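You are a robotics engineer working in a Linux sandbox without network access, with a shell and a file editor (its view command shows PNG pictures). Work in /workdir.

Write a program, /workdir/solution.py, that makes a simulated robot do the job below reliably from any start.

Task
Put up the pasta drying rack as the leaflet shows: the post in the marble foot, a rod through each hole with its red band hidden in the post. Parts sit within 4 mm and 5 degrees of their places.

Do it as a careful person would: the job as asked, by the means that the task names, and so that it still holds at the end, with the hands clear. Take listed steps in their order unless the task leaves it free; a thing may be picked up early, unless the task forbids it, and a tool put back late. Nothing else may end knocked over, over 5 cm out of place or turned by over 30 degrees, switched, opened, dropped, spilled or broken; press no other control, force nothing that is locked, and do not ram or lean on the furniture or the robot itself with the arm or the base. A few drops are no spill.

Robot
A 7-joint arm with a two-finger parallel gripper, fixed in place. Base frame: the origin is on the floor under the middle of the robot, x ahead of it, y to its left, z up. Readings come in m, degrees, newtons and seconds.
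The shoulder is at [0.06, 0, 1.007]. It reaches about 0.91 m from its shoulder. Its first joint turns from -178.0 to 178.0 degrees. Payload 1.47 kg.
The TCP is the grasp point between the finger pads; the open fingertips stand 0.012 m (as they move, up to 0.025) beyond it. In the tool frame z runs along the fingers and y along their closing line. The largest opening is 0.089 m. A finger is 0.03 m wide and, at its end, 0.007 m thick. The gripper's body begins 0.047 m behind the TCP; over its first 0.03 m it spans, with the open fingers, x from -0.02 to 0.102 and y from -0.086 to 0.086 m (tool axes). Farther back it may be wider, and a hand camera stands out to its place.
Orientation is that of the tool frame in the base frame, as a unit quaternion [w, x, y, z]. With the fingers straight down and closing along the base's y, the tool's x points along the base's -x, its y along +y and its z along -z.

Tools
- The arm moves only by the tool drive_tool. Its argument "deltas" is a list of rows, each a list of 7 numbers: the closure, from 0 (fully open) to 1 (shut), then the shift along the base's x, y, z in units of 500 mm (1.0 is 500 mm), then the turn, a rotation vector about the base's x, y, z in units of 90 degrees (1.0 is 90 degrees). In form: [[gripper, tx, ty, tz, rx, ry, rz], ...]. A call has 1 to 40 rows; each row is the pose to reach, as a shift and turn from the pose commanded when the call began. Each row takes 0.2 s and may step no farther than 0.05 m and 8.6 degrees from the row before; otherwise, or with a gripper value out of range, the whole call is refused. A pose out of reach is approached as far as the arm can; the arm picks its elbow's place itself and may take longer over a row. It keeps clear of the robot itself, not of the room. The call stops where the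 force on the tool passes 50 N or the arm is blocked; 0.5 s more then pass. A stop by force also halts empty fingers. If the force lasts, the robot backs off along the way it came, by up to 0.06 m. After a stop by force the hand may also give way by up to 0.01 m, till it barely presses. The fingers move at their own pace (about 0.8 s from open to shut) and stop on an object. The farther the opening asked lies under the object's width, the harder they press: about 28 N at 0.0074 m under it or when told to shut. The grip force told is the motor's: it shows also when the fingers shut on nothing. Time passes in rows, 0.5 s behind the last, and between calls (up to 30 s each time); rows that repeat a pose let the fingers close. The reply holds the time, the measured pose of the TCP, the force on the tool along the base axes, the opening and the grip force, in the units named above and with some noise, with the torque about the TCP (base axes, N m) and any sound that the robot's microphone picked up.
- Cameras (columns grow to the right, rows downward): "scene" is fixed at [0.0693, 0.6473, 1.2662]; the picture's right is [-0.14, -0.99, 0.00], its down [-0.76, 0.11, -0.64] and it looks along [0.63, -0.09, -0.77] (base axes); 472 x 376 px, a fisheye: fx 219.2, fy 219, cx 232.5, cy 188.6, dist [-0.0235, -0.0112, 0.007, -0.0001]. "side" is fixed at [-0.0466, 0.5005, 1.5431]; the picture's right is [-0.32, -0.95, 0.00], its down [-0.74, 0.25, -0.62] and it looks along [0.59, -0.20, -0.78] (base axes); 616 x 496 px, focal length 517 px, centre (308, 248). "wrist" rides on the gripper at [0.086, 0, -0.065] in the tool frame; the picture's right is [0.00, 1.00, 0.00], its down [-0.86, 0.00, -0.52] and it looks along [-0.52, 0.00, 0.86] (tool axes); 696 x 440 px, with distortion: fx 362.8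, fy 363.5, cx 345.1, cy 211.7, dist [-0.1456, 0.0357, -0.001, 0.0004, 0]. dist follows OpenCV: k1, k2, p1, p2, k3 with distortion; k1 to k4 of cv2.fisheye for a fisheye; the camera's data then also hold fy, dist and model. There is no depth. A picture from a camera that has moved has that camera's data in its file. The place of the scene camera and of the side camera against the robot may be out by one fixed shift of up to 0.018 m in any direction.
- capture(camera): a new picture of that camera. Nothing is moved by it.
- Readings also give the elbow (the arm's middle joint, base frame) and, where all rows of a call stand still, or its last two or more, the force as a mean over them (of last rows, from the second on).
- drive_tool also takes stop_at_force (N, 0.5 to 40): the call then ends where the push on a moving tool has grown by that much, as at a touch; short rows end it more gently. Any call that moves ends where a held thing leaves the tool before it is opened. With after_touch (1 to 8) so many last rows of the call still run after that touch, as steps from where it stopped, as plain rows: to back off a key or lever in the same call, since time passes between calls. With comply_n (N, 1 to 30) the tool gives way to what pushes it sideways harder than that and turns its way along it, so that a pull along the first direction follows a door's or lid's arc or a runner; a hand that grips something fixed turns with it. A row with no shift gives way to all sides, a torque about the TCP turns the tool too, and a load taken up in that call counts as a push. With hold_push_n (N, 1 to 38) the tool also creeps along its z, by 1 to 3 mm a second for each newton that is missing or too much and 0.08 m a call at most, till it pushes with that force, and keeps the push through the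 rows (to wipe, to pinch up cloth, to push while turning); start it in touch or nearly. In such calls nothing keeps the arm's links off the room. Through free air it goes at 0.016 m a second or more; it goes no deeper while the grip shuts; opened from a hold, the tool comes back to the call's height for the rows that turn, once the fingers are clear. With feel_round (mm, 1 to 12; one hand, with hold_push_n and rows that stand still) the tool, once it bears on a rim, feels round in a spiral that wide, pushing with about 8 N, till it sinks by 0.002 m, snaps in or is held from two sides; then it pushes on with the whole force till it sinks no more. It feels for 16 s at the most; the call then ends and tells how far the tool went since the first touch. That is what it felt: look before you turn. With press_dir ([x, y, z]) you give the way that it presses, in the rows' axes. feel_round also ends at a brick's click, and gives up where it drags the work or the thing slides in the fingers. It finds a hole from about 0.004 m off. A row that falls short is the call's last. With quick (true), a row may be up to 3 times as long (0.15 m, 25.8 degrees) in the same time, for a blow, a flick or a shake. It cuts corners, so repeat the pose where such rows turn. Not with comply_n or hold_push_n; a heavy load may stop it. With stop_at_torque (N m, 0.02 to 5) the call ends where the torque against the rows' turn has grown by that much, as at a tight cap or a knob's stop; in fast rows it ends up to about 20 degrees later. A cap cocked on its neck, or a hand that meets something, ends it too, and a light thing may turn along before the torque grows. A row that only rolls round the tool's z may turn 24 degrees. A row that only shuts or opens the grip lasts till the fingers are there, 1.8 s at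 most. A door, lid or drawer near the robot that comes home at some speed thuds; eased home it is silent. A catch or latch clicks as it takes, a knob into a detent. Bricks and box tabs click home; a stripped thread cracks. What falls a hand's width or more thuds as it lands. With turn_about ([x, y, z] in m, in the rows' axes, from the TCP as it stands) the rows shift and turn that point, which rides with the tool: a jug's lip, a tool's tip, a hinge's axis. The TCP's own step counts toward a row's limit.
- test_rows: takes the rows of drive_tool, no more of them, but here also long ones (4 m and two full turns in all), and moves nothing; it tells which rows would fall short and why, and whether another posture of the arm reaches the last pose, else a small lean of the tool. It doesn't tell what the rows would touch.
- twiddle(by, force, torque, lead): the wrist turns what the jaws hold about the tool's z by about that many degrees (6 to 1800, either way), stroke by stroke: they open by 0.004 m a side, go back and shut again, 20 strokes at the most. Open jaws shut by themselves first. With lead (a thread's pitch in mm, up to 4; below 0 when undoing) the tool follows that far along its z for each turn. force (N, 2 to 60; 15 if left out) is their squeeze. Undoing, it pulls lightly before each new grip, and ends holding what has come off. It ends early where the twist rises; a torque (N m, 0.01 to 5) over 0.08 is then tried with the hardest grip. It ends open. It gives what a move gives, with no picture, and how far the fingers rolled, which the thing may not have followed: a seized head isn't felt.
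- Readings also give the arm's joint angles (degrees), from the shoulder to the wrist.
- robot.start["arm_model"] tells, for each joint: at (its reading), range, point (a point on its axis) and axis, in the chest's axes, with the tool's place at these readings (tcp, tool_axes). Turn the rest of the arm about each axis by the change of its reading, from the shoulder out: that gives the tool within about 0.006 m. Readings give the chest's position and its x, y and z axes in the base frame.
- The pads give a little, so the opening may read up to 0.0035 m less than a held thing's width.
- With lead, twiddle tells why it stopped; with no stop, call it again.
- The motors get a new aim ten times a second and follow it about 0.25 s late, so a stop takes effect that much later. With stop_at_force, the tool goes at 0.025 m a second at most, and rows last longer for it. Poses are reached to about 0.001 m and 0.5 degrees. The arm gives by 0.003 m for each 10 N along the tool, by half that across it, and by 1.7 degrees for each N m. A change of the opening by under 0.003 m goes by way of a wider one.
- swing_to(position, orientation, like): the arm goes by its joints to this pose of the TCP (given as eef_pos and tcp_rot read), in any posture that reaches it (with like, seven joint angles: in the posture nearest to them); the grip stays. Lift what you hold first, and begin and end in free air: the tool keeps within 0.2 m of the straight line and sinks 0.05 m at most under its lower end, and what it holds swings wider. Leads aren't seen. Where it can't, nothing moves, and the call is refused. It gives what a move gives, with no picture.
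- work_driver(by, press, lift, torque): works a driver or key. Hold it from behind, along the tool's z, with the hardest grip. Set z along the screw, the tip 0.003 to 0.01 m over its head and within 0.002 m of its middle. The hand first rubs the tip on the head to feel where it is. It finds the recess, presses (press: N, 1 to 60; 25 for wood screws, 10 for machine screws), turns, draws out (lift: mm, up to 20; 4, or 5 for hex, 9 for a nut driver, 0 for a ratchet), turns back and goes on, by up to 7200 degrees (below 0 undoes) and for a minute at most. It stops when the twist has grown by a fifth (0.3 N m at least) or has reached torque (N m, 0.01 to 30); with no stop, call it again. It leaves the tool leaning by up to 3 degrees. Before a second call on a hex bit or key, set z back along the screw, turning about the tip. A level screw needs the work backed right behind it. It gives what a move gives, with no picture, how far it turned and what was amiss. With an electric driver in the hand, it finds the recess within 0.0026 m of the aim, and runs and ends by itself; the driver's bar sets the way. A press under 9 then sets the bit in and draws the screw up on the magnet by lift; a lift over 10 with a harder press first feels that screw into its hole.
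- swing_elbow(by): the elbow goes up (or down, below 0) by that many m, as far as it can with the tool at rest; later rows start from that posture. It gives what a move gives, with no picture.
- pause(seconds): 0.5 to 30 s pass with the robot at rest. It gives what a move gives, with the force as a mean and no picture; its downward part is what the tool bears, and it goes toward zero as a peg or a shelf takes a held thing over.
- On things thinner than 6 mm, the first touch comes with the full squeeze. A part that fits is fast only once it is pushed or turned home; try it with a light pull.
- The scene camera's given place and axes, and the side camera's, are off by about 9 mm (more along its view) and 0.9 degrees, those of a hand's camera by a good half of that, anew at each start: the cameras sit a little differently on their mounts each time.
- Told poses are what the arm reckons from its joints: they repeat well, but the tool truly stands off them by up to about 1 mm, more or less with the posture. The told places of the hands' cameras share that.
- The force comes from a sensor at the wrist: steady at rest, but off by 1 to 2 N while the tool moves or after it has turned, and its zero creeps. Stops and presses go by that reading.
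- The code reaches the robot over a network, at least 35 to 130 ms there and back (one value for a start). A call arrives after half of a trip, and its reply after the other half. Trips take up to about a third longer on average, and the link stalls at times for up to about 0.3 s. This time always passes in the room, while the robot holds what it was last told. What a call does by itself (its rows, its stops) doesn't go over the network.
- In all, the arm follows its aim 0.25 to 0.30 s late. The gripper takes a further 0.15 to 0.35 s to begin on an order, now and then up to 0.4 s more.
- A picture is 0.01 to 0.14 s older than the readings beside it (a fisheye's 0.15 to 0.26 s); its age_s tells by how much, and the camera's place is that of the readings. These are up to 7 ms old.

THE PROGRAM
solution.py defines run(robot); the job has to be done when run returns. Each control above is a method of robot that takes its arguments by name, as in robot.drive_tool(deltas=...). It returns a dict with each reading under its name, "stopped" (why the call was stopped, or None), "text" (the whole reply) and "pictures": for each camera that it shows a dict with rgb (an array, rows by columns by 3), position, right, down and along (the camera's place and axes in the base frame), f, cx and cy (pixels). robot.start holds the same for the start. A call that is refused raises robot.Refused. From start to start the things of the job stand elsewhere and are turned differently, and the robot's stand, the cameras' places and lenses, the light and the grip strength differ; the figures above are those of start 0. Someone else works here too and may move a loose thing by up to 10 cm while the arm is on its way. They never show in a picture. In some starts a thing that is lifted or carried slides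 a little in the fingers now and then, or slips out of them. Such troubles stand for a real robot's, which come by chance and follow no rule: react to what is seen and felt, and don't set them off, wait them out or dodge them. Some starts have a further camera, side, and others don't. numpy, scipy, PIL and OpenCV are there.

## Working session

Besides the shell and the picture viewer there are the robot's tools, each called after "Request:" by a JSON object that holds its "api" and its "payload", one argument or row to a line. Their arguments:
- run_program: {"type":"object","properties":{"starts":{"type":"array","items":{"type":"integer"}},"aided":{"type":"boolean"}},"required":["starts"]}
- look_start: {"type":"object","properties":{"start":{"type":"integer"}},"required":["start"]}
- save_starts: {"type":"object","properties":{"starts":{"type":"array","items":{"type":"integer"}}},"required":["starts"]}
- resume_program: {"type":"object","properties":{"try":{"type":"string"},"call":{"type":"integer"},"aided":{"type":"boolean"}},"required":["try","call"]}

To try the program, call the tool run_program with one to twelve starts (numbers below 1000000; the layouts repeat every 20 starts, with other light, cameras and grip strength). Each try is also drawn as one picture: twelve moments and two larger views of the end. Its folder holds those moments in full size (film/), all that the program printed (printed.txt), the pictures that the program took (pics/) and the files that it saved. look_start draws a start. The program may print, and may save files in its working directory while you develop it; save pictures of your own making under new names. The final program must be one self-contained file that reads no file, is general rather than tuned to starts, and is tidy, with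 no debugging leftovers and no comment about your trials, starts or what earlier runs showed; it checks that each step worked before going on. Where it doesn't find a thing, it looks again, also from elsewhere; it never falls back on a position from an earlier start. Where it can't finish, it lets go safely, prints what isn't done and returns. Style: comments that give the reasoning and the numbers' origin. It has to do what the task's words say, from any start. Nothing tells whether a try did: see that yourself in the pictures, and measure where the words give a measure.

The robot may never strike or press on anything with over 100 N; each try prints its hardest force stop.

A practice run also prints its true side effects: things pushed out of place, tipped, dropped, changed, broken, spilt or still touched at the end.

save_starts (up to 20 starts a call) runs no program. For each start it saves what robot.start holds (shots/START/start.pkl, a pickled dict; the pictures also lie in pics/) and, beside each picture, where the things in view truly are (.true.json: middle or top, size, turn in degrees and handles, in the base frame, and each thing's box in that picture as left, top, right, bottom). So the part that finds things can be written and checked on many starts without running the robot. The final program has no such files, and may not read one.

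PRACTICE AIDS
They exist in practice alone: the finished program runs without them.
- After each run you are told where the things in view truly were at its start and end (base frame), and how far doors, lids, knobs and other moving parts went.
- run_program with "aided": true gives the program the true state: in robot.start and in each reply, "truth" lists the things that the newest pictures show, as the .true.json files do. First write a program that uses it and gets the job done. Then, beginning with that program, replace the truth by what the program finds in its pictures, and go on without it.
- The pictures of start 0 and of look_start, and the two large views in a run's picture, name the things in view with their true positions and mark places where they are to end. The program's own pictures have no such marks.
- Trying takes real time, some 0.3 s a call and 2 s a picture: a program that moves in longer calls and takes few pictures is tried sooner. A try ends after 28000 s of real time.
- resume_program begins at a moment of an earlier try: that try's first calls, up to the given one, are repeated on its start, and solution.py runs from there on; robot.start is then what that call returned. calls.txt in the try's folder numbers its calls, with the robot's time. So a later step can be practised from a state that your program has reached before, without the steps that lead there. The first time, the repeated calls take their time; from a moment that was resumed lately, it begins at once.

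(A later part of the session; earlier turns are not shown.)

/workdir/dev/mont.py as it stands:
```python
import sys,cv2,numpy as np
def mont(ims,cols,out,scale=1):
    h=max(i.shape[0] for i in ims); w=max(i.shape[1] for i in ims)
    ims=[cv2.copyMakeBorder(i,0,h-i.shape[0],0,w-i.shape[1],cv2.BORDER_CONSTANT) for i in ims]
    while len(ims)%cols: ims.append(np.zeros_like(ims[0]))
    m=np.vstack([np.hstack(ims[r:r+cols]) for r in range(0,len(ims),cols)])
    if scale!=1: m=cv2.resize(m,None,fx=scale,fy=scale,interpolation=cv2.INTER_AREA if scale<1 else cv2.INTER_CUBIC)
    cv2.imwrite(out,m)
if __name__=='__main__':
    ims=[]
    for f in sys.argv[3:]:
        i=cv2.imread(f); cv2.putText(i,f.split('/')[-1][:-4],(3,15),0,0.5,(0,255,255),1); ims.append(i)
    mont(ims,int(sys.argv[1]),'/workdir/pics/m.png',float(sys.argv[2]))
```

```bash
cd /workdir && cat dev/p6_work.py
```

```text
# ---------------------------------------------------------------- the job
HOVER = 0.06 * Z                # from a grasp up to where the arm may swing
POST_GAP, ROD_GAP = 0.050, 0.024    # openings that leave 6 to 7 mm on each side
AT_MOUTH = ROD_HALF + POST_R    # what a rod has still to go when its tip is at the hole


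def grasp(part, along, tilt, end=1):
    """Tool pose that holds a lying part at this point of its axis. The camera is toward
    the part's -z (with end -1, its +z) and the fingers lean away from it by tilt. The
    fingertips' lowest corner is 0.012 m under the axis, or 0.0015 m over the table."""
    point, ahead = part.pose(end * along * Z), end * part.pose.R[:, 2]
    lean = np.radians(tilt) + np.arcsin(ahead[2])
    R = hand_axes(azimuth_of(ahead), np.degrees(lean))
    below = min(0.012, point[2] - TABLE_Z - 0.0015) - 0.015 * abs(np.sin(lean))
    return Pose(point + (below / np.cos(lean) - tip_depth(2 * part.shape.radius)) * R[:, 2], R)


class Job(Bench):
    def __init__(self, robot):
        super().__init__(robot)
        self.way_out = []       # poses by which the hand gets back to free air
        self.origin = None      # where the part in the fingers lay

    # ------------------------------------------------------------ holding
    def take(self, part, gap=0):
        """Shut the fingers on the part. The pads give by up to 0.0035 m."""
        arm = self.arm
        arm.grip(gap)
        if not -0.004 < arm.gap - 2 * part.shape.radius < 0.002:
            raise Setback("the fingers missed the part")
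        arm.load, arm.held = part, arm.pose.inv() * part.pose
        self.update_room()

    def pick_up(self, part, hold):
        arm = self.arm
        self.way_out, self.origin = [hold.shifted(HOVER)], part.pose
        arm.move(hold.shifted(0.6 * HOVER), hold, limit=6, step=0.005)
        self.take(part)
        arm.move(hold.shifted(HOVER), step=0.008)
        self.way_out = []

    def release(self):
        gap = ROD_GAP if self.arm.load.shape is ROD else POST_GAP + 0.02
        self.arm.load = None
        self.arm.grip(gap)
        self.update_room()

    def withdraw(self):
        if self.way_out:
            self.arm.slide(*self.way_out, limit=12, step=0.005)
        self.way_out = []

    def check_load(self, view):
        """See how the part sits in the fingers: it may have slid along or swung round."""
        arm, part = self.arm, self.arm.load
        pads = Pose(0.015 * Z)
        slides = np.arange(-0.03, 0.031, 0.003) if part.shape is ROD else [0]
        guesses = [arm.pose * pads * Pose(R=turn(Y * angle)) * pads.inv() * arm.held * Pose(by * Z)
                   for angle in range(-15, 16, 3) for by in slides]
        refit([view], part, guesses, (2, 1, 3, 1, 3, 0.2))
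        trace("held", arm.held.inv() * arm.pose.inv() * part.pose, part.seen, part.share, arm.gap)  #DEV
        if part.share < 0.55:
            raise Setback("the part in the fingers isn't seen clearly")
        arm.held = arm.pose.inv() * part.pose

    # ------------------------------------------------------------ the post
    def tenon_pose(self, held, side, lean, inset, depth):
        """Tool pose with the post leaning, so that one corner of its tenon is lowest. That
        corner is inset from the socket's own in both directions, and depth under the rim."""
        toward = np.array([np.sign(held.R[2, 0]), 1, 0])
        corner = toward * [*TENON, 0]
        R = turn(np.cross(Z, toward) * lean)
        post = Pose(corner - inset * toward - depth * Z - R @ (corner - TENON_LEN * Z), R)
        return self.foot.pose * Pose(R=turn(Z * side)) * post * held.inv()

    def post_ways(self, held):
        """The tenon fits either way round."""
        stages = (7, 0.004, -0.04), (7, 0.004, 0), (0, 0, TENON_LEN)
        return {side: [self.tenon_pose(held, side, *stage) for stage in stages]
                for side in (0, 180)}

    def lift_post(self):
        """Take the post near its centre of mass, 0.12 m over the shoulder. The more the
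        fingers lean toward the tenon, the less the hand has to turn up to stand it."""
        arm = self.arm
        if not self.post:
            raise Setback("the post is not to be seen")
        middle = self.post.pose(0.11 * Z)
        heading = azimuth_of(self.post.pose.R[:, 2]) - arm.bearing(middle)
        view = self.look_at(middle, 0.3, 0, [heading, heading - 90, heading + 90])
        self.post = post = find_post(view)
        if not post:
            raise Setback("the post is no longer where it lay")
        self.update_room()
        post.pose = post.pose.shifted((TABLE_Z + POST_R - post.pose(0.12 * Z)[2]) * Z)
        fit([view], [post.expect(post.pose, (0.5, 3, 3, 2, 0.2, 3))], 6)
        trace("post", post.pose(0.117 * Z), post.share)  #DEV
        others = [part for part in self.room.parts if part is not post]
        options = {}
        for along, tilt in product((0.115, 0.09, 0.15), (-35, -25, -15, -5, 5)):
            hold = grasp(post, along, tilt)
            way, held = [hold.shifted(HOVER), hold], hold.inv() * post.pose
            if hand_room(way, POST_GAP, others) > 0:
                cost = arm.strain(self.post_ways(held).values(), laden_balls(POST, held))
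                options[along, tilt] = (cost + 30 * abs(along - 0.115), way)
        arm.grip(POST_GAP)
        choice = arm.travel(options)
        if not choice:
            raise Setback("the post lies where the hand can't take it")
        fit([arm.look()], [post.expect(post.pose, (0.5, 2, 2, 1, 0.2, 0.3))], 12)
        trace("post", post.prior.inv() * post.pose, post.seen, post.share)  #DEV
        if post.share < 0.7:
            raise Setback("the post is no longer where it lay")
        self.pick_up(post, grasp(post, *choice))

    def plant_post(self):
        """Neither tenon nor socket is bevelled. So the tenon goes in corner first, which
        forgives 4 mm, is pushed into the socket's corner, and only then stood upright."""
        arm = self.arm
        side = arm.travel({side: (0, way) for side, way in self.post_ways(arm.held).items()})
        if side is None:
            raise Setback("no clear way to the socket")
        self.check_load(arm.look())
        tool = partial(self.tenon_pose, arm.held, side)

        def depth(lean, inset):
            return (tool(lean, inset, 0).p - arm.pose.p)[2]

        self.way_out = [tool(3, 0, -0.05)]
        arm.slide(tool(7, 0.004, -0.025), limit=4, step=0.004)
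        if arm.slide(tool(7, 0.004, 0.015), limit=3, step=0.0015):
            raise Setback("the foot isn't under the post")
        touch = depth(7, 0.004)
        arm.slide(tool(7, -0.002, touch), limit=10, step=0.001)
        arm.slide(tool(7, -0.002, touch + 0.003), limit=6, step=0.001)
        arm.slide(tool(3, -0.0015, touch + 0.003), tool(0, -0.001, touch + 0.003), limit=10)
        for inset in (0, 0.001, -0.001):
            arm.slide(tool(0, inset, depth(0, inset)), limit=10)
            arm.slide(tool(0, inset, touch + TENON_LEN + 0.005), limit=8, step=0.0015)
            trace("touch", touch, "sunk", depth(0, inset), arm.force)  #DEV
            # At the first touch the corner was in by up to 4 mm already.
            if depth(0, inset) - touch > TENON_LEN - 0.007:
                break
        else:
            raise Setback("the tenon didn't go into the socket")
        self.post = Part(SHAFT, self.foot.pose * Pose(R=turn(Z * side)))
        self.foot.shape = RIM
        self.way_out = [arm.aim * Pose(-0.07 * Z)]
        self.release()
        self.withdraw()
        self.measure_rack(self.view_rack((-25, 25), (-90, 90)), [])
        if abs(self.post.pose.p[2] - FOOT_TOP) > 0.003:
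            raise Setback("the post isn't down on the foot")

    # ------------------------------------------------------------ the rods
    def rod_pose(self, held, k, side, to_go, up=0, right=0):
        return self.hole(k, side) * Pose([up, right, -to_go]) * held.inv()

    def stroke_end(self, held, k, side):
        """What the rod has still to go when the hand has come within 6 mm of the post."""
        return next(to_go for to_go in np.arange(0, 1, 0.005) if hand_room(
            [self.rod_pose(held, k, side, to_go)], ROD_GAP, [self.post]) > 0.006)

    def rod_ways(self, held, k):
        """From either side: a pose to look from, the tip before the hole, the stroke's end.
        The first is up and to the right, where no lower rod is, by as much as brings the
        post out from behind the fingers."""
        sight = np.linalg.norm(held(AT_MOUTH * Z) - self.arm.mount.pose.p)
        return {side: [self.rod_pose(held, k, side, AT_MOUTH + 0.015, 0.22 * sight, 0.4 * sight),
                       self.rod_pose(held, k, side, AT_MOUTH + 0.012),
                       self.rod_pose(held, k, side, self.stroke_end(held, k, side))]
                for side in (0, 180)}

    def grip_cost(self, k, along, tilt):
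        """How ill a grip suits hole k: the strain, and 1 more if it takes a second stroke."""
        rod = Part(ROD, lying(REST_Z * Z, 0))
        held = grasp(rod, along, tilt).inv() * rod.pose
        return (self.arm.strain(self.rod_ways(held, k).values(), laden_balls(ROD, held))
                + (self.stroke_end(held, k, 0) > 0))

    def lift_rod(self, k):
        """The rod nearest to the foot goes first, before the rack grows over it. Held
        0.05 m behind its middle, with the hand leaning back by 20 degrees, it goes home
        in one stroke; where the arm has no room for that, it is held farther forward.
        Both grips miss the rest's bars, 0.08 m from the middle."""
        arm = self.arm
        costs = {grip: self.grip_cost(k, *grip) for grip in ((-0.05, 20), (0.03, 20))}
        trace("costs", list(costs.values()))  #DEV
        arm.grip(ROD_GAP)
        for rod in sorted(self.loose, key=lambda rod: rod.distance(self.foot.pose.p)):
            others = [part for part in self.room.parts if part is not rod]
            options = {}
            for grip, end in product(costs, (1, -1)):
                hold = grasp(rod, *grip, end)
                way = [hold.shifted(HOVER), hold]
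                if hand_room(way, ROD_GAP, others) > 0 and hand_room(way, ROD_GAP, self.rack) > 0.012:
                    options[(*grip, end)] = (costs[grip], way)
            choice = arm.travel(options)
            if choice:
                break
        else:
            raise Setback("no rod lies where the hand can take it")
        fit([arm.look()], [rod.expect(rod.pose, (0.5, 4, 4, 2, 0.1, 0.01))], 12, self.rack)
        trace("rod", rod.prior.inv() * rod.pose, rod.seen, rod.share)  #DEV
        if rod.share < 0.75:
            raise Setback("the rod is no longer where it lay")
        hold = grasp(rod, *choice)
        if choice[2] < 0:
            rod.pose = rod.pose * Pose(R=turn(X * 180))     # z is to point at the tip
        self.loose.remove(rod)
        self.pick_up(rod, hold)

    def push_rod(self, k, side, to_go):
        """Slide the held rod along its hole; says whether it got there. 7 N at the top
        hole would tip the foot, so it stops at 4 N and gives way to the side's push."""
        arm = self.arm
        aside = np.zeros(2)
        for _ in range(5):
            if arm.slide(self.rod_pose(arm.held, k, side, to_go, *aside), limit=4, step=0.004):
                return True
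            home = self.hole(k, side)
            push = (arm.force @ home.R)[:2]
            aside += 0.0007 * push / max(np.linalg.norm(push), 1)
            trace("binds", home.inv() * arm.load.pose, arm.force @ home.R, arm.moment @ home.R)  #DEV
            here = -home.inv()(arm.load.pose.p)[2]
            arm.slide(self.rod_pose(arm.held, k, side, here, *aside))
        return False

    def leave_rod(self, k):
        """Let go of the rod in hole k and take the hand up and away from the post."""
        arm = self.arm
        self.placed[k] = arm.load
        away = unit((arm.aim.p - self.post.pose.p) * [1, 1, 0])
        self.way_out = [arm.aim.shifted(0.02 * Z + 0.005 * away),
                        arm.aim.shifted(HOVER + 0.04 * away)]
        self.release()
        self.withdraw()

    def thread_rod(self, k):
        """Rod and post are measured in one picture, so most errors of the arm cancel."""
        arm, post = self.arm, self.post
        side = arm.travel({side: (0, way) for side, way in self.rod_ways(arm.held, k).items()})
        if side is None:
            raise Setback("no clear way to the hole")
        view = arm.look()
        self.check_load(view)
        fit([view], [post.expect(post.pose, (1, 1, 0.5, 0.2, 0.2, 0.5))], 10, [arm.load, *self.rack])
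        trace("post", post.prior.inv() * post.pose, post.seen, post.share)  #DEV
        trace_fit([view], [post, arm.load])  #DEV
        if post.share < 0.6:
            raise Setback("the post doesn't stand where it should")
        lookout, before, _ = self.rod_ways(arm.held, k)[side]
        self.way_out = [lookout]
        arm.move(before, step=0.012)
        self.way_out = [before, lookout]
        if not (arm.slide(self.rod_pose(arm.held, k, side, AT_MOUTH - 0.008), limit=3, step=0.002)
                and self.push_rod(k, side, self.stroke_end(arm.held, k, side))):
            trace("stuck", self.hole(k, side).inv() * arm.load.pose)  #DEV
            raise Setback("the rod didn't go through its hole")
        trace("in", self.hole(k, side).inv() * arm.load.pose, arm.force @ self.hole(k, side).R)  #DEV
        self.leave_rod(k)

    def shift_rod(self, k):
        """Take the rod in hole k again and bring it home. One that sticks out hangs wedged,
        so it is first lifted level. A light grip, 3 mm under its width, lets it settle."""
        arm, rod = self.arm, self.placed[k]
        others = [part for part in self.rack if part is not rod]
        options, poses = {}, {}
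        for side, along in product((0, 180), (-0.055, -0.08, -0.105)):
            flip = 180 * (rod.pose.R[:, 2] @ self.hole(k, side).R[:, 2] < 0)
            poses[side] = rod.pose * Pose(R=turn(X * flip))
            hold = grasp(Part(ROD, poses[side]), along, 20)
            way = [hold.shifted(HOVER), hold, self.rod_pose(hold.inv() * poses[side], k, side, 0)]
            room = hand_room(way, ROD_GAP, others)
            if room > 0.002:
                options[side, along] = (0.002 / room, way)
        arm.grip(ROD_GAP)
        choice = arm.travel(options)
        if not choice:
            raise Setback("the hand can't get at a rod that isn't home")
        side, (above, hold, _) = choice[0], options[choice][1]
        rod.pose, self.way_out = poses[side], [above]
        arm.move(hold, limit=4, step=0.004)
        self.take(rod, 2 * ROD_R - 0.003)
        here = -self.hole(k, side).inv()(rod.pose.p)[2]
        arm.slide(self.rod_pose(arm.held, k, side, here), step=0.002)
        trace("level", self.hole(k, side).inv() * arm.load.pose, arm.force @ self.hole(k, side).R)  #DEV
        self.push_rod(k, side, 0)
        trace("in", self.hole(k, side).inv() * arm.load.pose, arm.force @ self.hole(k, side).R)  #DEV
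        self.leave_rod(k)

    def centre_rod(self, k):
        """Look at the rod from the side and shift it till it is home. The band is 4 mm
        shorter than the post is thick, so it hides within 2 mm; 1.2 mm is asked here."""
        for shifts in range(4):
            across = azimuth_of(self.hole(k).R[:, 1]) - self.arm.bearing(self.post.pose.p)
            self.measure_rack(self.view_rack([across + a for a in (-20, 20, 160, 200)]), [k])
            if k not in self.placed:
                raise Setback("the rod isn't in its hole")
            if abs(self.offset(k)) < (0.0012 if shifts < 2 else 0.002):
                return
            self.shift_rod(k)
        raise Setback("a rod doesn't stay in the middle")

    # ------------------------------------------------------------ the whole
    def recover(self):
        """After a setback: open fingers that hold nothing, and get back to free air."""
        arm = self.arm
        with suppress(Setback):
            arm.rest()
        if not arm.load and arm.opening < ROD_GAP:
            arm.grip(max(arm.gap + 0.012, ROD_GAP))
        self.withdraw()

    def work(self):
        """Do what is left to do, in the leaflet's order: the post, then the rods from the
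        lowest up."""
        arm = self.arm
        self.take_stock()
        if not self.standing:
            if not arm.load:
                self.lift_post()
            self.plant_post()
        for k in range(len(HOLE_Z)):
            if k not in self.placed:
                if not arm.load:
                    self.lift_rod(k)
                self.thread_rod(k)
                self.centre_rod(k)
            elif abs(self.offset(k)) > 0.002 and not arm.load:
                self.centre_rod(k)
        self.measure_rack(self.view_rack((-45,), (45,)), range(len(HOLE_Z)))
        if self.undone():
            raise Setback("the last look found a fault")

    def undone(self):
        faults = [] if self.standing else ["the post isn't in the foot"]
        for k in range(len(HOLE_Z)):
            if k not in self.placed:
                faults.append(f"hole {k + 1} has no rod")
            elif abs(self.offset(k)) > 0.002:
                faults.append(f"rod {k + 1} is {1000 * abs(self.offset(k)):.0f} mm off its middle")
        return faults


def run(robot):
    job = Job(robot)
    for _ in range(4):
        try:
            job.recover()
            job.work()
            print("The rack is up.")
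            return
        except Setback as setback:
            print(f"Setback: {setback}.")
    job.recover()
    print("Not done: " + "; ".join(job.undone()) + ".")
```

```bash
cd /workdir && cat dev/p2_edges.py dev/p3_find.py
```

```text
# ---------------------------------------------------------------- pictures
# An edge is sought in the channel that falls across it, going outward.
RED, GREEN, WOOD = range(3)


def tip_depth(gap):
    """How far the fingertips stand beyond the TCP: an arc from shut to open."""
    return 0.0245 - 0.013 * (gap / FULL_GAP) ** 2


def finger_blocks(gap):
    """Corners (tool frame) of three blocks round one finger: tip, shank and knuckle."""
    y, z = gap / 2, tip_depth(gap)
    return [np.array([(x, y + dy, z - dz) for x in (-0.015, 0.015) for dy in ys for dz in zs])
            for ys, zs in (((0, 0.008), (0, 0.045)), ((0, 0.013), (0.013, 0.045)),
                           ((0.002, 0.021), (0.036, 0.055)))]


def sample(image, pixels):
    """Values of an image at a 2-D array of pixels; 0 outside it."""
    return cv2.remap(np.float32(image), np.float32(pixels), None, cv2.INTER_LINEAR)


class View:
    """A picture of the hand's camera, taken with the arm at rest."""

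    def __init__(self, picture, stance, gap, mount):
        self.stance, self.gap, self.mount = stance, gap, mount
        # What calibrating leaves unexplained, such as the rounding of the readings.
        self.jitter = Unknown(np.r_[[0.00025] * 3, np.radians([0.06] * 3)])
        self.focal = np.array([picture["f"], picture.get("fy", picture["f"])])
        self.centre = np.array([picture["cx"], picture["cy"]])
        self.dist = np.r_[picture.get("dist", []), np.zeros(5)][:5]
        self.rgb = cv2.GaussianBlur(np.float32(picture["rgb"]), (0, 0), 0.7)
        # Logarithms make edges alike in any light; the 4 quiets the grain in the dark.
        red, green, blue = np.moveaxis(np.log(self.rgb + 4), -1, 0)
        self.channels = np.dstack([red, green, 2 * (red - blue)])

    @property
    def camera(self):
        return self.stance.tool * self.mount.pose.nudged(self.jitter.off)

    def pixels(self, q):
        """Pixels of points in the camera's frame; far outside for those not ahead."""
        k1, k2, p1, p2, k3 = self.dist
        depth = np.maximum(q[..., 2], 0.4 * np.hypot(q[..., 0], q[..., 1]) + 1e-6)
        x, y = q[..., 0] / depth, q[..., 1] / depth
        r2 = x * x + y * y
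        k = 1 + r2 * (k1 + r2 * (k2 + r2 * k3))
        bent = np.stack([x * k + 2 * p1 * x * y + p2 * (r2 + 2 * x * x),
                         y * k + 2 * p2 * x * y + p1 * (r2 + 2 * y * y)], -1)
        return bent * self.focal + self.centre

    def project(self, points):
        return self.pixels(self.camera.inv()(points))

    def clear(self):
        """Mask of the pixels that the fingers don't cover."""
        mask = np.ones(self.rgb.shape[:2], np.float32)
        for side in (-1, 1):
            for block in finger_blocks(self.gap):
                corners = self.project(self.stance.tool(block * [1, side, 1]))
                cv2.fillConvexPoly(mask, cv2.convexHull(np.int32(corners)), 0)
        return mask


# ---------------------------------------------------------------- outlines
# An outline is a table of the edge points that show from an eye, in the part's own
# frame. Columns: the point, the edge's direction, the outward direction, the channel.
def edge_rows(points, along, outward, channel):
    rows = np.empty((len(points), 10))
    rows[:, :3], rows[:, 3:6], rows[:, 6:9], rows[:, 9] = points, along, outward, channel
    return rows


def spokes(degrees):
    a = np.radians(degrees)
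    return np.column_stack([np.cos(a), np.sin(a), 0 * a])


def flanks(eye, radius, heights):
    """The two lines along which the eye grazes a wooden cylinder round z."""
    half = np.degrees(np.arccos(min(1, radius / np.hypot(*eye[:2]))))
    return np.vstack([edge_rows(radius * n + np.outer(heights, Z), Z, n, WOOD)
                      for n in spokes(azimuth_of(eye) + np.array([-half, half]))])


def ring(eye, radius, height, outward, channel):
    """The middle of the half circle round z that faces the eye."""
    n = spokes(azimuth_of(eye) + np.linspace(-40, 40, 7))
    return edge_rows(radius * n + height * Z, np.cross(Z, n), outward * Z, channel)


def end_outline(eye, radius, height):
    """Which rim bounds a bevelled end depends on how steeply the eye looks along it."""
    out = np.sign(height)
    steep = (eye[2] - height) * out / np.hypot(*eye[:2])
    if abs(steep) < 1:
        radius -= BEVEL
    else:
        height -= out * BEVEL
    return ring(-np.sign(steep) * eye, radius, height, out, WOOD)


def rod_outline(eye):
    bare = np.linspace(BAND_HALF + 0.005, ROD_HALF - 0.006, 12)
    return np.vstack([flanks(eye, ROD_R, np.r_[-bare, bare]),
                      *(ring(eye, ROD_R, s * BAND_HALF, -s, GREEN) for s in (-1, 1)),
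                      *(end_outline(eye, ROD_R, s * ROD_HALF) for s in (-1, 1))])


def rim_outline(eye):
    """The foot's far rim, which stands against the table."""
    n = spokes(np.arange(0, 360, 6))
    n = n[n @ eye < FOOT_R - 0.005]
    return edge_rows(FOOT_R * n - BEVEL * Z, np.cross(Z, n), n, GREEN)


def foot_outline(eye):
    rows = [rim_outline(eye)]
    for out, along, a, b in ((X, Y, *MOUTH), (Y, X, *MOUTH[::-1])):
        line = np.outer(np.linspace(-0.8, 0.8, int(b / 0.001)) * b, along)
        rows += [edge_rows(s * a * out + line, along, -s * out, GREEN) for s in (-1, 1)]
    return np.vstack(rows)


def hole_outline(eye, k):
    """Rim of hole k on the side that faces the eye, where it isn't seen too flat."""
    axis = level(HOLE_TURN[k])
    axis = axis * np.sign(axis @ eye)
    spoke = spokes(np.arange(0, 360, 20))[:, :2] * HOLE_MOUTH
    across = spoke @ [np.cross(Z, axis), Z]
    points = across + HOLE_Z[k] * Z + np.outer(np.sqrt(POST_R ** 2 - spoke[:, 0] ** 2), axis)
    normal = unit(points * [1, 1, 0])
    along = unit(np.cross(normal, across))
    rows = edge_rows(points, along, np.cross(normal, along), WOOD)
    return rows[np.sum(normal * unit(eye - points), 1) > 0.4]


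def tenon_outline(eye):
    """Edges of the tenon's lower half between a face that shows and one that doesn't."""
    sides = [(X, TENON[0]), (Y, TENON[1]), (-X, TENON[0]), (-Y, TENON[1])]
    rows = [np.zeros((0, 10))]
    for (n, a), (m, b) in zip(sides, sides[1:] + sides[:1]):
        if (eye @ n > a) != (eye @ m > b):
            line = np.outer(np.linspace(-0.9, -0.55, 4) * TENON_LEN, Z)
            rows.append(edge_rows(a * n + b * m + line, Z, n + m, WOOD))
        if (eye @ n > a) != (eye[2] < -TENON_LEN):
            line = np.outer(np.linspace(-0.85, 0.85, int(b / 0.0015)) * b, m)
            rows.append(edge_rows(a * n - TENON_LEN * Z + line, m, n - Z, WOOD))
    return np.vstack(rows)


# The fifth hole shows from one side only, so the other seven serve as marks.
MARK_HOLES = [0, 1, 2, 3, 5, 6, 7]


def shaft_outline(eye):
    """The post without its tenon, as it stands in the foot."""
    rows = flanks(eye, POST_R, np.linspace(0.006, POST_LEN - 0.006, 50))
    for z, angle in zip(HOLE_Z, HOLE_TURN):     # a hole notches the flank
        aside = rows[:, :3] @ level(angle + 90)
        rows = rows[np.hypot(aside, rows[:, 2] - z) > 0.009]
    return np.vstack([rows, end_outline(eye, POST_R, POST_LEN),
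                      *(hole_outline(eye, k) for k in MARK_HOLES)])


def post_outline(eye):
    return np.vstack([shaft_outline(eye), tenon_outline(eye)])


# ---------------------------------------------------------------- fitting
# A shape: its outline, and the cylinder round z (from, to, radius) that it fills.
Shape = namedtuple("Shape", "outline low high radius")
ROD = Shape(rod_outline, -ROD_HALF, ROD_HALF, ROD_R)
POST = Shape(post_outline, -TENON_LEN, POST_LEN, POST_R)
FOOT = Shape(foot_outline, TABLE_Z - FOOT_TOP, 0, FOOT_R)
SHAFT = POST._replace(outline=shaft_outline, low=0)
RIM = FOOT._replace(outline=rim_outline)


class Unknown:
    """Numbers to be fitted: off from what was expected, by about slack at most."""

    def __init__(self, slack):
        self.slack, self.off = np.array(slack), np.zeros(len(slack))

    def correct(self, step):
        self.off = self.off + step


class Part(Unknown):
    """A part and where it is believed to be."""

    def __init__(self, shape, pose, slack=(0.01,) * 6):
        self.shape = shape
        self.expect(pose, slack)

    def expect(self, pose, slack):
        """slack: how far the pose may be off, along (mm) and about (degrees) its axes."""
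        super().__init__(np.r_[np.array(slack[:3]) / 1000, np.radians(slack[3:])])
        self.pose = self.prior = pose
        self.seen = self.agree = 0
        return self

    def correct(self, step):
        super().correct(step)
        self.pose = self.prior.nudged(self.off)

    @property
    def share(self):
        """Of the outline in view, the share that has an edge where the pose puts it.
        A handful of points proves nothing, so they count as 20 at least."""
        return self.agree / max(self.seen, 20)

    def distance(self, points):
        """How far points are outside the part."""
        x, y, z = np.moveaxis(self.pose.inv()(points), -1, 0)
        aside = np.hypot(x, y) - self.shape.radius
        beyond = np.maximum(self.shape.low - z, z - self.shape.high)
        return np.where(np.minimum(aside, beyond) > 0, np.hypot(aside, beyond),
                        np.maximum(aside, beyond))

    def hides(self, eye, points):
        """Which points this rod or post covers, or nearly so, as seen from the eye."""
        eye, points = self.pose.inv()(eye), self.pose.inv()(points)
        sight = points - eye
        share = -(sight[:, :2] @ eye[:2]) / np.sum(sight[:, :2] ** 2, 1)
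        nearest = eye + np.clip(share, 0, 1)[:, None] * sight
        return to_segment(nearest, self.shape.low * Z,
                          self.shape.high * Z) < self.shape.radius + 0.002


def match_edges(view, clear, part, reach, others):
    """Seek each outline point's edge within reach pixels. Gives the number of points
    in view, the distances to the edges found, and those distances' derivatives by the
    part's pose and by the camera's."""
    to_camera = view.camera.inv() * part.pose
    rows = part.shape.outline(to_camera.inv().p)
    q = to_camera(rows[:, :3])
    at = view.pixels(q)
    slope = np.stack([view.pixels(q + 1e-5 * e) - at for e in np.eye(3)], -1) / 1e-5
    along, outward = (np.einsum("nij,nj->ni", slope, rows[:, c:c + 3] @ to_camera.R.T)
                      for c in (3, 6))
    normal = unit(along)[:, ::-1] * [1, -1]
    normal *= np.sign(np.sum(normal * outward, 1))[:, None]
    steps = np.arange(-reach - 2.5, reach + 2.6, 0.5)
    line = at[:, None] + steps[:, None] * normal[:, None]
    free = ndimage.minimum_filter1d(sample(clear, line), 7, axis=1) > 0.99
    in_view = free[:, len(steps) // 2].copy()
    for other in others:
        if other is not part:
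            in_view &= ~other.hides(view.camera.p, part.pose(rows[:, :3]))
    index = np.arange(len(rows))
    falls = -np.gradient(sample(view.channels, line), 0.5, axis=1)
    # Wood is yellower than marble and walls, and brighter than all else.
    falls[..., WOOD] = np.maximum(falls[..., WOOD], falls[..., RED])
    fall = falls[index, :, np.int32(rows[:, 9])] * free
    # The nearer of two like edges wins. The channel picks the edge; the change of
    # plain colour, which is linear in how much of a pixel is covered, places it.
    score = fall * np.exp(-0.5 * (steps / reach) ** 2) * (np.abs(steps) <= reach)
    peak = np.clip(score.argmax(1), 4, len(steps) - 5)
    change = np.linalg.norm(np.gradient(sample(view.rgb, line), axis=1), axis=2)
    window = peak[:, None] + np.arange(-4, 5)
    weight = change[index[:, None], window]
    weight = np.maximum(weight - 0.5 * weight.max(1, keepdims=True), 0) + 1e-9
    distance = np.sum(weight * steps[window], 1) / weight.sum(1)
    found = in_view & (fall[index, peak] > 0.05)    # 5 % a pixel stands out of the grain
    by_q = np.einsum("ni,nij->nj", normal, slope)
    by_point = by_q @ to_camera.R
    by_part = np.hstack([by_point, np.cross(rows[:, :3], by_point)])
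    by_camera = -np.hstack([by_q, np.cross(q, by_q)])
    return in_view.sum(), distance[found], by_part[found], by_camera[found]


def fit(views, parts, reach, others=(), calibrate=False):
    """Move the parts till their outlines lie on the pictures' edges: Gauss-Newton with a
    shrinking search. others may hide them. To calibrate, the camera's mount and the
    joints' zeros are fitted too."""
    unknowns = list(parts)
    if calibrate:
        unknowns += [views[0].mount, views[0].stance.zeros, *(view.jitter for view in views)]
    stiffness = np.concatenate([u.slack ** -2.0 for u in unknowns])
    columns = dict(zip(unknowns, np.split(np.arange(len(stiffness)),
                                          np.cumsum([len(u.slack) for u in unknowns]))))
    clear = [view.clear() for view in views]
    for span in np.round(2 * np.r_[reach, np.geomspace(reach, 2, 6), 2, 2]) / 2:
        normal = np.diag(stiffness)
        pull = -stiffness * np.concatenate([u.off for u in unknowns])
        for part in parts:
            part.seen = part.agree = 0
            for view, mask in zip(views, clear):
                seen, miss, by_part, by_camera = match_edges(view, mask, part, span, others)
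                terms = {part: by_part}
                if calibrate:
                    terms[view.mount] = terms[view.jitter] = by_camera
                    terms[view.stance.zeros] = by_camera @ view.stance.twists(view.camera).T
                at = np.concatenate([columns[u] for u in terms])
                slopes = np.hstack(list(terms.values()))
                weighted = slopes.T / (1 + (miss / (0.5 * span)) ** 2) ** 2
                normal[np.ix_(at, at)] += weighted @ slopes
                pull[at] += weighted @ miss
                part.seen += seen
                part.agree += np.sum(np.abs(miss) < 1.2)
        steps = np.linalg.solve(normal, pull)
        for u in unknowns:
            u.correct(steps[columns[u]])
    trace_fit(views, parts)  #DEV


def nearness(views, clear, part, others):
    """A rough mark for a guess: points with an edge near count for it, others against."""
    matches = [match_edges(view, mask, part, 8, others) for view, mask in zip(views, clear)]
    return sum(np.sum(1 / (1 + (miss / 4) ** 2)) - 0.4 * seen for seen, miss, _, _ in matches)


def refit(views, part, guesses, slack, others=()):
    """Fit a part from its believed pose and from the likeliest guesses; keep the best.
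    The believed pose has a head start, so that what a view can't tell stays as it was."""
    others = [other for other in others if other is not part]
    clear = [view.clear() for view in views]
    rivals = sorted((Part(part.shape, pose, slack) for pose in guesses),
                    key=lambda rival: -nearness(views, clear, rival, others))[:6]
    fit(views, [part.expect(part.pose, slack), *rivals], 10, others)
    best = max(part, *rivals, key=lambda p: 2 * p.agree - p.seen + 5 * (p is part))
    part.pose, part.seen, part.agree = best.pose, best.seen, best.agree
    trace_fit(views, [part])  #DEV


# ---------------------------------------------------------------- finding
class Plan:
    """A view redrawn from above, as if all in it lay at one height."""

    def __init__(self, view, height, cell):
        camera = view.camera
        ahead = camera.R[:, 2] / -camera.R[2, 2]
        span = np.arange(-0.6, 0.6, cell)
        self.view, self.cell = view, cell
        self.points = (camera.p + (camera.p[2] - height) * ahead
                       + span[:, None, None] * X + span[None, :, None] * Y)
        pixels = view.project(self.points)
        self.valid = sample(view.clear(), pixels) > 0.99
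        red, green, wood = np.moveaxis(sample(view.channels, pixels), -1, 0)
        # The least yellow third of a picture is grey (table, walls, marble), so its
        # tint is the camera's cast.
        grey = self.valid & (wood <= np.percentile(wood[self.valid], 35))
        self.bright, self.red, self.wood = (
            np.where(self.valid, c - np.median(c[grey]), 0) for c in (green, red - green, wood))

    def beside(self, image, by):
        """The image as it reads at a shift (m) from each cell."""
        return np.roll(image, -np.int32(np.round(by[:2] / self.cell)), (0, 1))

    def read(self, image, points):
        return sample(image, ((points - self.points[0, 0]) / self.cell)[..., 1::-1])

    def hides(self, eye, points):
        """Which points at the plan's height have wood in front of them."""
        return self.read(ndimage.maximum_filter(self.wood, 3), points[None])[0] > 0.55

    def best(self, score):
        return self.points[np.unravel_index(np.argmax(score), score.shape)]


def grid(along, a, across, b):
    """The 2-D array of shifts a[i] * along + b[j] * across."""
    return np.reshape(a, (-1, 1, 1)) * along + np.reshape(b, (1, -1, 1)) * across


def find_foot(view):
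    """The foot is the grey disc that is brighter than what lies round it. Its shape is
    FOOT where the empty socket shows, else RIM."""
    plan = Plan(view, FOOT_TOP, 0.003)
    grey = np.float32(plan.wood < 0.45)
    # Where wood is in the way, a wider blur fills in from round about.
    light, weight = (cv2.GaussianBlur(c, (0, 0), 1.5) + 0.05 * cv2.GaussianBlur(c, (0, 0), 5)
                     for c in (grey * plan.bright, grey))
    pale = light / (weight + 1e-3)
    steps = [plan.beside(pale, 0.074 * n) - plan.beside(pale, 0.104 * n)
             for n in spokes(np.arange(0, 360, 15))]
    score = np.sort(steps, 0)[3:12].mean(0)
    for _ in range(3):
        centre = plan.best(score)
        rim = Part(RIM, Pose(centre), (20, 20, 6, 0.01, 0.01, 0.01))
        fit([view], [rim], 12, [plan])
        if rim.share > 0.7 and abs(rim.pose.p[2] - FOOT_TOP) < 0.025:
            return find_socket(view, rim) or rim
        score[np.linalg.norm(plan.points - centre, axis=-1) < 0.05] = -1
    return None


def find_socket(view, rim):
    """The foot, turned so that its socket covers the darkest patch in its middle."""
    inside = grid(X, np.linspace(-1, 1, 9) * MOUTH[0], Y, np.linspace(-1, 1, 17) * MOUTH[1])
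    turned = [rim.pose * Pose(R=turn(Z * a)) for a in range(0, 180, 3)]
    darkest = min(turned, key=lambda pose: sample(view.rgb, view.project(pose(inside))).sum())
    foot = Part(FOOT, darkest, (5, 5, 5, 0.01, 0.01, 10))
    fit([view], [foot], 4)
    return foot if foot.seen > 50 and foot.share > 0.8 else None


def find_leaflet(view, foot, outward):
    """The frame of the leaflet's lower edge, x toward its back: the longest step from
    dark to bright beyond the foot."""
    plan = Plan(view, TABLE_Z, 0.003)
    ranges = np.arange(0.11, 0.4, 0.003)
    found = []
    for heading in outward + np.arange(-60, 61, 2):
        lines = grid(level(heading), ranges, level(heading + 90), np.linspace(-0.2, 0.2, 60))
        rise = np.diff(plan.read(plan.bright, foot.pose.p + lines).mean(1))
        found.append((rise.max(), heading, ranges[rise.argmax()]))
    rise, heading, distance = max(found)
    edge = foot.pose.p + distance * level(heading)
    return Pose([*edge[:2], TABLE_Z], turn(Z * heading)) if rise > 0.1 else None


def find_rods(view):
    """Loose rods: a red patch with a strip of wood running through it."""
    plan = Plan(view, REST_Z, 0.002)
    count, _, stats, centres = cv2.connectedComponentsWithStats(np.uint8(plan.red > 0.65))
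    wood = np.clip(plan.wood, 0, 0.8) * (plan.red < 0.45)
    rods = []
    for n in range(1, count):
        if not 25 < stats[n, cv2.CC_STAT_AREA] < 300:     # a band covers 96 cells
            continue
        centre = plan.points[0, 0] + plan.cell * np.r_[centres[n][::-1], 0]
        headings = np.arange(0, 180, 1.0)
        lines = centre + spokes(headings)[:, None] * np.linspace(-0.125, 0.125, 80)[:, None]
        cover = plan.read(wood, lines).mean(1)
        if cover.max() < 0.3:
            continue
        heading = headings[ndimage.gaussian_filter1d(cover, 1.5, mode="wrap").argmax()]
        rod = Part(ROD, lying(centre, heading), (3, 10, 10, 5, 1, 0.01))
        fit([view], [rod], 6)
        if rod.seen > 40 and rod.share > 0.65:
            rods.append(rod)
    return rods


def find_post(view):
    """The lying post: a wooden strip of its width and length, with table on both sides.
    The dark holes then tell which end is its top, and how it is rolled."""
    plan = Plan(view, TABLE_Z + POST_R, 0.003)
    wood = np.float32((plan.wood > 0.55) & (plan.red < 0.45))
    span = plan.cell * np.arange(-50, 51)
    found = []
    for heading in range(0, 180, 2):
        along, across = (np.abs(grid(X, span, Y, span) @ level(heading + a)) for a in (0, 90))
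        strip = (along < 0.141) & (across < 0.016)
        verge = (along < 0.150) & (across < 0.028) & ((across > 0.020) | (along > 0.143))
        score = cv2.filter2D(wood, -1, strip / strip.sum() - 0.5 * verge / verge.sum())
        found.append((score.max(), heading, plan.best(score)))
    score, heading, centre = max(found, key=lambda f: f[0])
    if score < 0.65:
        return None
    rim = POST_R * spokes(HOLE_TURN[MARK_HOLES])
    guesses = []
    for way in (heading, heading + 180):
        for shift in np.arange(-0.012, 0.013, 0.003) - (POST_LEN - TENON_LEN) / 2:
            for roll in range(-90, 90, 6):
                pose = lying(centre, way) * Pose(shift * Z, turn(Z * roll))
                facing = rim @ unit(pose.inv()(view.camera.p) * [1, 1, 0]) / POST_R
                marks = (rim * np.sign(facing)[:, None])[:, None] + np.multiply.outer(
                    np.column_stack([HOLE_Z[MARK_HOLES], [0.08] * 7]), Z)
                hole, plain = sample(view.channels[..., RED], view.project(pose(marks))).T
                guesses.append((np.clip(plain - hole, 0, 1) @ facing ** 2, pose))
    posts = [Part(POST, pose, (3, 10, 10, 5, 0.5, 10))
             for _, pose in sorted(guesses, key=lambda g: -g[0])[:8]]
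    fit([view], posts, 6)
    post = max(posts, key=lambda p: p.share)
    return post if post.seen > 80 and post.share > 0.7 else None
```

```bash
cd /workdir && cat dev/lib.py dev/fits.py dev/tr.sh; sh dev/tr.sh 007_start5 100 140; grep -A14 -E "^#11[5-9] " runs/007_start5/texts.txt | cut -c1-330
```

```text
import glob,pickle,sys,json
sys.path.insert(0,'/workdir/dev'); sys.path.insert(0,'/workdir')
from mont import mont
def trace(*a): print(*a)
def trace_fit(*a): pass
for f in sorted(glob.glob('/workdir/dev/p[0-9]_*.py')): exec(compile(open(f).read(),f,'exec'))
np.set_printoptions(precision=4,suppress=True,linewidth=200)
def draw(view,parts,s=2,gain=None,mask=False):
    gain=gain or 230/np.percentile(view.rgb,99.5)
    im=cv2.resize(np.uint8(np.clip(view.rgb[...,::-1]*gain,0,255)),None,fx=s,fy=s,interpolation=cv2.INTER_CUBIC)
    if mask:
        c,_=cv2.findContours(cv2.resize(np.uint8(1-view.clear()),None,fx=s,fy=s,interpolation=0),cv2.RETR_LIST,cv2.CHAIN_APPROX_SIMPLE); cv2.drawContours(im,c,-1,(255,100,0),1)
    for p in parts:
        tc=view.camera.inv()*p.pose
        for u in view.pixels(tc(p.shape.outline(tc.inv().p)[:,:3])):
            if abs(u).max()<3000: cv2.circle(im,tuple(int(round(x)) for x in (u+0.5)*s-0.5),1,(0,255,0) if p.shape.radius<0.01 else (255,0,255),-1)
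    return im
def show(pose,ref=None):
    o=(ref or Pose()).offset(pose); return np.round(np.r_[o[:3]*1000,np.degrees(o[3:])],2)
def toolof(l):
    q=l['tcp_rot']; return Pose(l['eef_pos'],Rotation.from_quat([*q[1:],q[0]]).as_matrix())
class Fake:
    class Refused(Exception): pass
    def __init__(s,start): s.start=start
# usage: fits.py RUNPREFIX [cols scale call...]   (lists fits, or draws the last fit made at those calls)
from lib import *
SH={v.outline.__name__:v for v in list(globals().values()) if isinstance(v,Shape)}
def loadfits(run):
    d=glob.glob(f'/workdir/runs/{run}*')[0]
    return d,pickle.load(open(d+'/fits.pkl','rb'))
def getfit(d,f):
    pics=sorted(glob.glob(d+'/pics/*_wrist.png'),key=lambda n:int(n.split('/')[-1].split('_')[0]))
    m=Part(None,Pose(*f['mount']))
    z=Unknown(np.radians([0.01, 0.2, 0.2, 0.2, 0.2, 0.2, 0.01])); z.off=f['zeros']
    V=[View(dict(meta,rgb=cv2.imread(pics[n])[...,::-1]),Stance(Pose(*t[0]),t[1],t[2],z),g,m) for n,meta,t,g in f['views']]
    for v,x in zip(V,f['views']): v.jitter.off=x[2][3]
    P=[]
    for name,pose,prior,slack,seen,share in f['parts']:
        p=Part(SH[name],Pose(*prior)); p.pose=Pose(*pose); p.slack=slack; p.off=p.prior.offset(p.pose); P.append(p)
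    return V,P
if __name__=='__main__':
    d,F=loadfits(sys.argv[1])
    if len(sys.argv)==2:
        for f in F: print(f['call'],[v[0] for v in f['views']],[(p[0][:4],int(p[4]),round(float(p[5]),2)) for p in f['parts']])
    else:
        ims=[]
        for c in sys.argv[4:]:
            V,P=getfit(d,[f for f in F if f['call']<=int(c.rstrip('a'))][-1])
            for v in (V if c.endswith('a') else V[-1:]):
                im=draw(v,P,float(sys.argv[3])); cv2.putText(im,c,(3,15),0,0.5,(0,255,255)); ims.append(im)
        mont(ims,int(sys.argv[2]),'/workdir/pics/m.png')
# tr.sh RUN from to
awk -v a=$2 -v b=$3 '{n=substr($1,2)+0; if(n>=a&&n<=b) print}' /workdir/runs/$1*/trace.txt | cut -c1-170
#100 travel 180 0.14 [76 -7 0 127 -21 65 -70] 1
#103 held <0.7 -0.3 -0.8 | -0.24 -0.26 0.00> 45 0.9778 0.0116
#103 post <-0.5 0.1 0.6 | -0.09 -0.02 0.04> 111 0.9099
#105 stopped: stopped in row 11: limit [0.1, 0.3, -0.4]
#105 stuck <0.4 -0.1 -140.7 | -0.03 0.17 -0.05>
#105 !! Setback: the rod didn't go through its hole.
#107 travel [25 0] 0.56 [2 32 107 79 -28 115 -151] 1
#108 REFUSED swing_to it found no way there; nothing moved
#108 travel [-25 15] 0.68 [86 14 -2 69 -5 91 -122] 1
#111 travel [-45 0] 0.18 [80 13 -6 82 -17 77 -108] 1
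#114 travel [45 0] 0.55 [44 -34 0 130 16 71 125] 1
#117 post <0.0 2.4 -0.2 | 0.06 0.03 -0.59> [392.7 406.2 771.9] 306 0.8856
#117    sits 0 [0.074 0.0409 0.2713] -0.2446 107 0.8598
#117    sits 1 [-4.093 0.1134 -136] 0.5567 29 0.3103
#117    sits 2 [-4.514 -1.909 -125.9] 2.601 96 0.4271
#117    sits 3 [-3.748 0.1606 -108.2] -0.067 108 0.2963
#117    sits 4 [1.68 -0.5058 0.0692] 0.9713 95 0.3579
#117    sits 5 [-3.47 0.377 -113.3] 1.353 60 0.2667
#117    sits 6 [-1.623 0.1885 96.01] -1.673 66 0.2424
#117    sits 7 [-4.679 -0.0521 139.9] -2.64 46 0.1087
#117 travel 180 0.34 [80 -9 -4 128 -22 65 -71] 1
#120 held <-0.1 -0.3 0.9 | -1.67 -4.68 0.00> 44 0.2045 0.014
#120 !! Setback: the part in the fingers isn't seen clearly.
#121 travel [-25 15] 0.68 [85 14 -2 69 -5 91 -122] 1
#124 travel [-45 0] 0.18 [80 13 -6 82 -17 77 -108] 1
#127 travel [45 0] 0.55 [44 -34 1 130 16 71 125] 1
#130 post <1.0 0.3 0.1 | 0.02 -0.02 -1.78> [392.6 406.1 772] 303 0.8878
#130    sits 0 [-0.8181 -0.1062 8.787] 0.0283 116 0.9569
#130    sits 1 [-3.32 -0.3763 -50.06] 0.3723 73 0.2466
#130    sits 2 [-4.568 -0.5054 -57.98] 1.611 116 0.3707
#130    sits 3 [-5.376 0.5702 -131.9] 1.312 97 0.2577
#130    sits 4 [-1.095 0.2746 2.846] -0.9013 95 0.3158
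#130    sits 5 [-3.54 -0.031 -112.8] 0.9619 60 0.2833
#130    sits 6 [-3.784 0.5632 98.17] -1.285 67 0.2836
#130    sits 7 [-3.269 -0.2312 140] -0.9103 48 0.125
#130 travel 180 0.34 [81 -9 -5 128 -22 65 -71] 1
#133 held <-0.5 -0.7 0.9 | -1.81 -4.61 -0.00> 49 0.2449 0.014
#133 !! Setback: the part in the fingers isn't seen clearly.
#134 !! Not done: rod 1 is 9 mm off its middle; hole 2 has no rod; hole 3 has no rod; hole 4 has no rod; hole 5 has no rod; hole 6 has no rod; hole 7 has no rod; hole 8 h
#134 !! real 397 cpu 21 pics 30
#115 swing_to {'position': [0.26545158226166415, 0.2947733685155009, 1.10098943870939], 'orientation': [-0.1163983051589894, 0.7312590282532148, -0.6595414287069927, -0.12929335626171104], 'like': [44.74827992305984, -34.51868873261972, 0.759345929608141, 130.82797332465884, 16.619838904930113, 71.38524571005497, 125.88120979888
time_s: 200.0
eef_pos: [0.2643, 0.2953, 1.1017]
tcp_rot: [-0.115, 0.733, -0.657, -0.13]
wrist_force: [-2.6, -1.6, 0.8]
moment: [0.18, -0.37, -0.14]
finger_gap: 0.0116
grip_force: 23.0
joint angles: [43.1, -34.4, 2.1, 130.5, 17.6, 71.9, 125.0]
elbow: [-0.031, -0.082, 1.278]
chest position: [0.0001, -0.0, 1.0069]
chest axes: [[1.0, 0.0, 0.0], [0.0, 1.0, 0.0], [0.0, 0.0, 1.0]]
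#116 pause {'seconds': 0.5}
time_s: 201.1
eef_pos: [0.2643, 0.2953, 1.1017]
tcp_rot: [-0.116, 0.73, -0.661, -0.129]
wrist_force: [-2.7, -1.6, 1.5]
mean force: [-2.55, -1.68, 1.31]
moment: [0.15, -0.38, -0.14]
finger_gap: 0.0116
grip_force: 23.0
joint angles: [42.9, -34.5, 2.2, 130.6, 17.6, 71.8, 125.5]
elbow: [-0.031, -0.082, 1.278]
chest position: [0.0001, -0.0, 1.0069]
chest axes: [[1.0, 0.0, 0.0], [0.0, 1.0, 0.0], [0.0, 0.0, 1.0]]
#118 swing_to {'position': [0.2297489314510039, 0.37318657391969784, 0.9622313502862724], 'orientation': [0.16966792126127822, 0.18896742712289116, 0.9665727581033903, -0.035230828457993905], 'like': [80.69483005820963, -9.139930843984404, -4.8611452804123205, 128.72718207791664, -22.695229994225418, 65.33212897647073, -71.51482
time_s: 209.2
eef_pos: [0.2296, 0.3736, 0.9623]
tcp_rot: [0.168, 0.191, 0.967, -0.034]
wrist_force: [0.1, -0.2, -0.2]
moment: [0.03, 0.02, 0.01]
finger_gap: 0.014
grip_force: 22.4
joint angles: [76.7, -9.2, -1.2, 128.9, -21.8, 64.9, -72.0]
elbow: [0.0619, 0.005, 1.305]
chest position: [0.0001, -0.0, 1.0069]
chest axes: [[1.0, 0.0, 0.0], [0.0, 1.0, 0.0], [0.0, 0.0, 1.0]]
#119 pause {'seconds': 0.5}
time_s: 210.2
eef_pos: [0.2295, 0.3736, 0.9623]
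tcp_rot: [0.168, 0.191, 0.967, -0.034]
wrist_force: [0.1, -0.1, -0.5]
mean force: [0.06, -0.14, -0.34]
moment: [0.01, 0.0, 0.0]
finger_gap: 0.014
grip_force: 22.8
joint angles: [76.7, -9.2, -1.2, 128.9, -21.9, 64.9, -72.0]
elbow: [0.062, 0.0042, 1.3049]
chest position: [0.0001, -0.0, 1.0069]
chest axes: [[1.0, 0.0, 0.0], [0.0, 1.0, 0.0], [0.0, 0.0, 1.0]]
#121 pause {'seconds': 0.5}
time_s: 211.7
```

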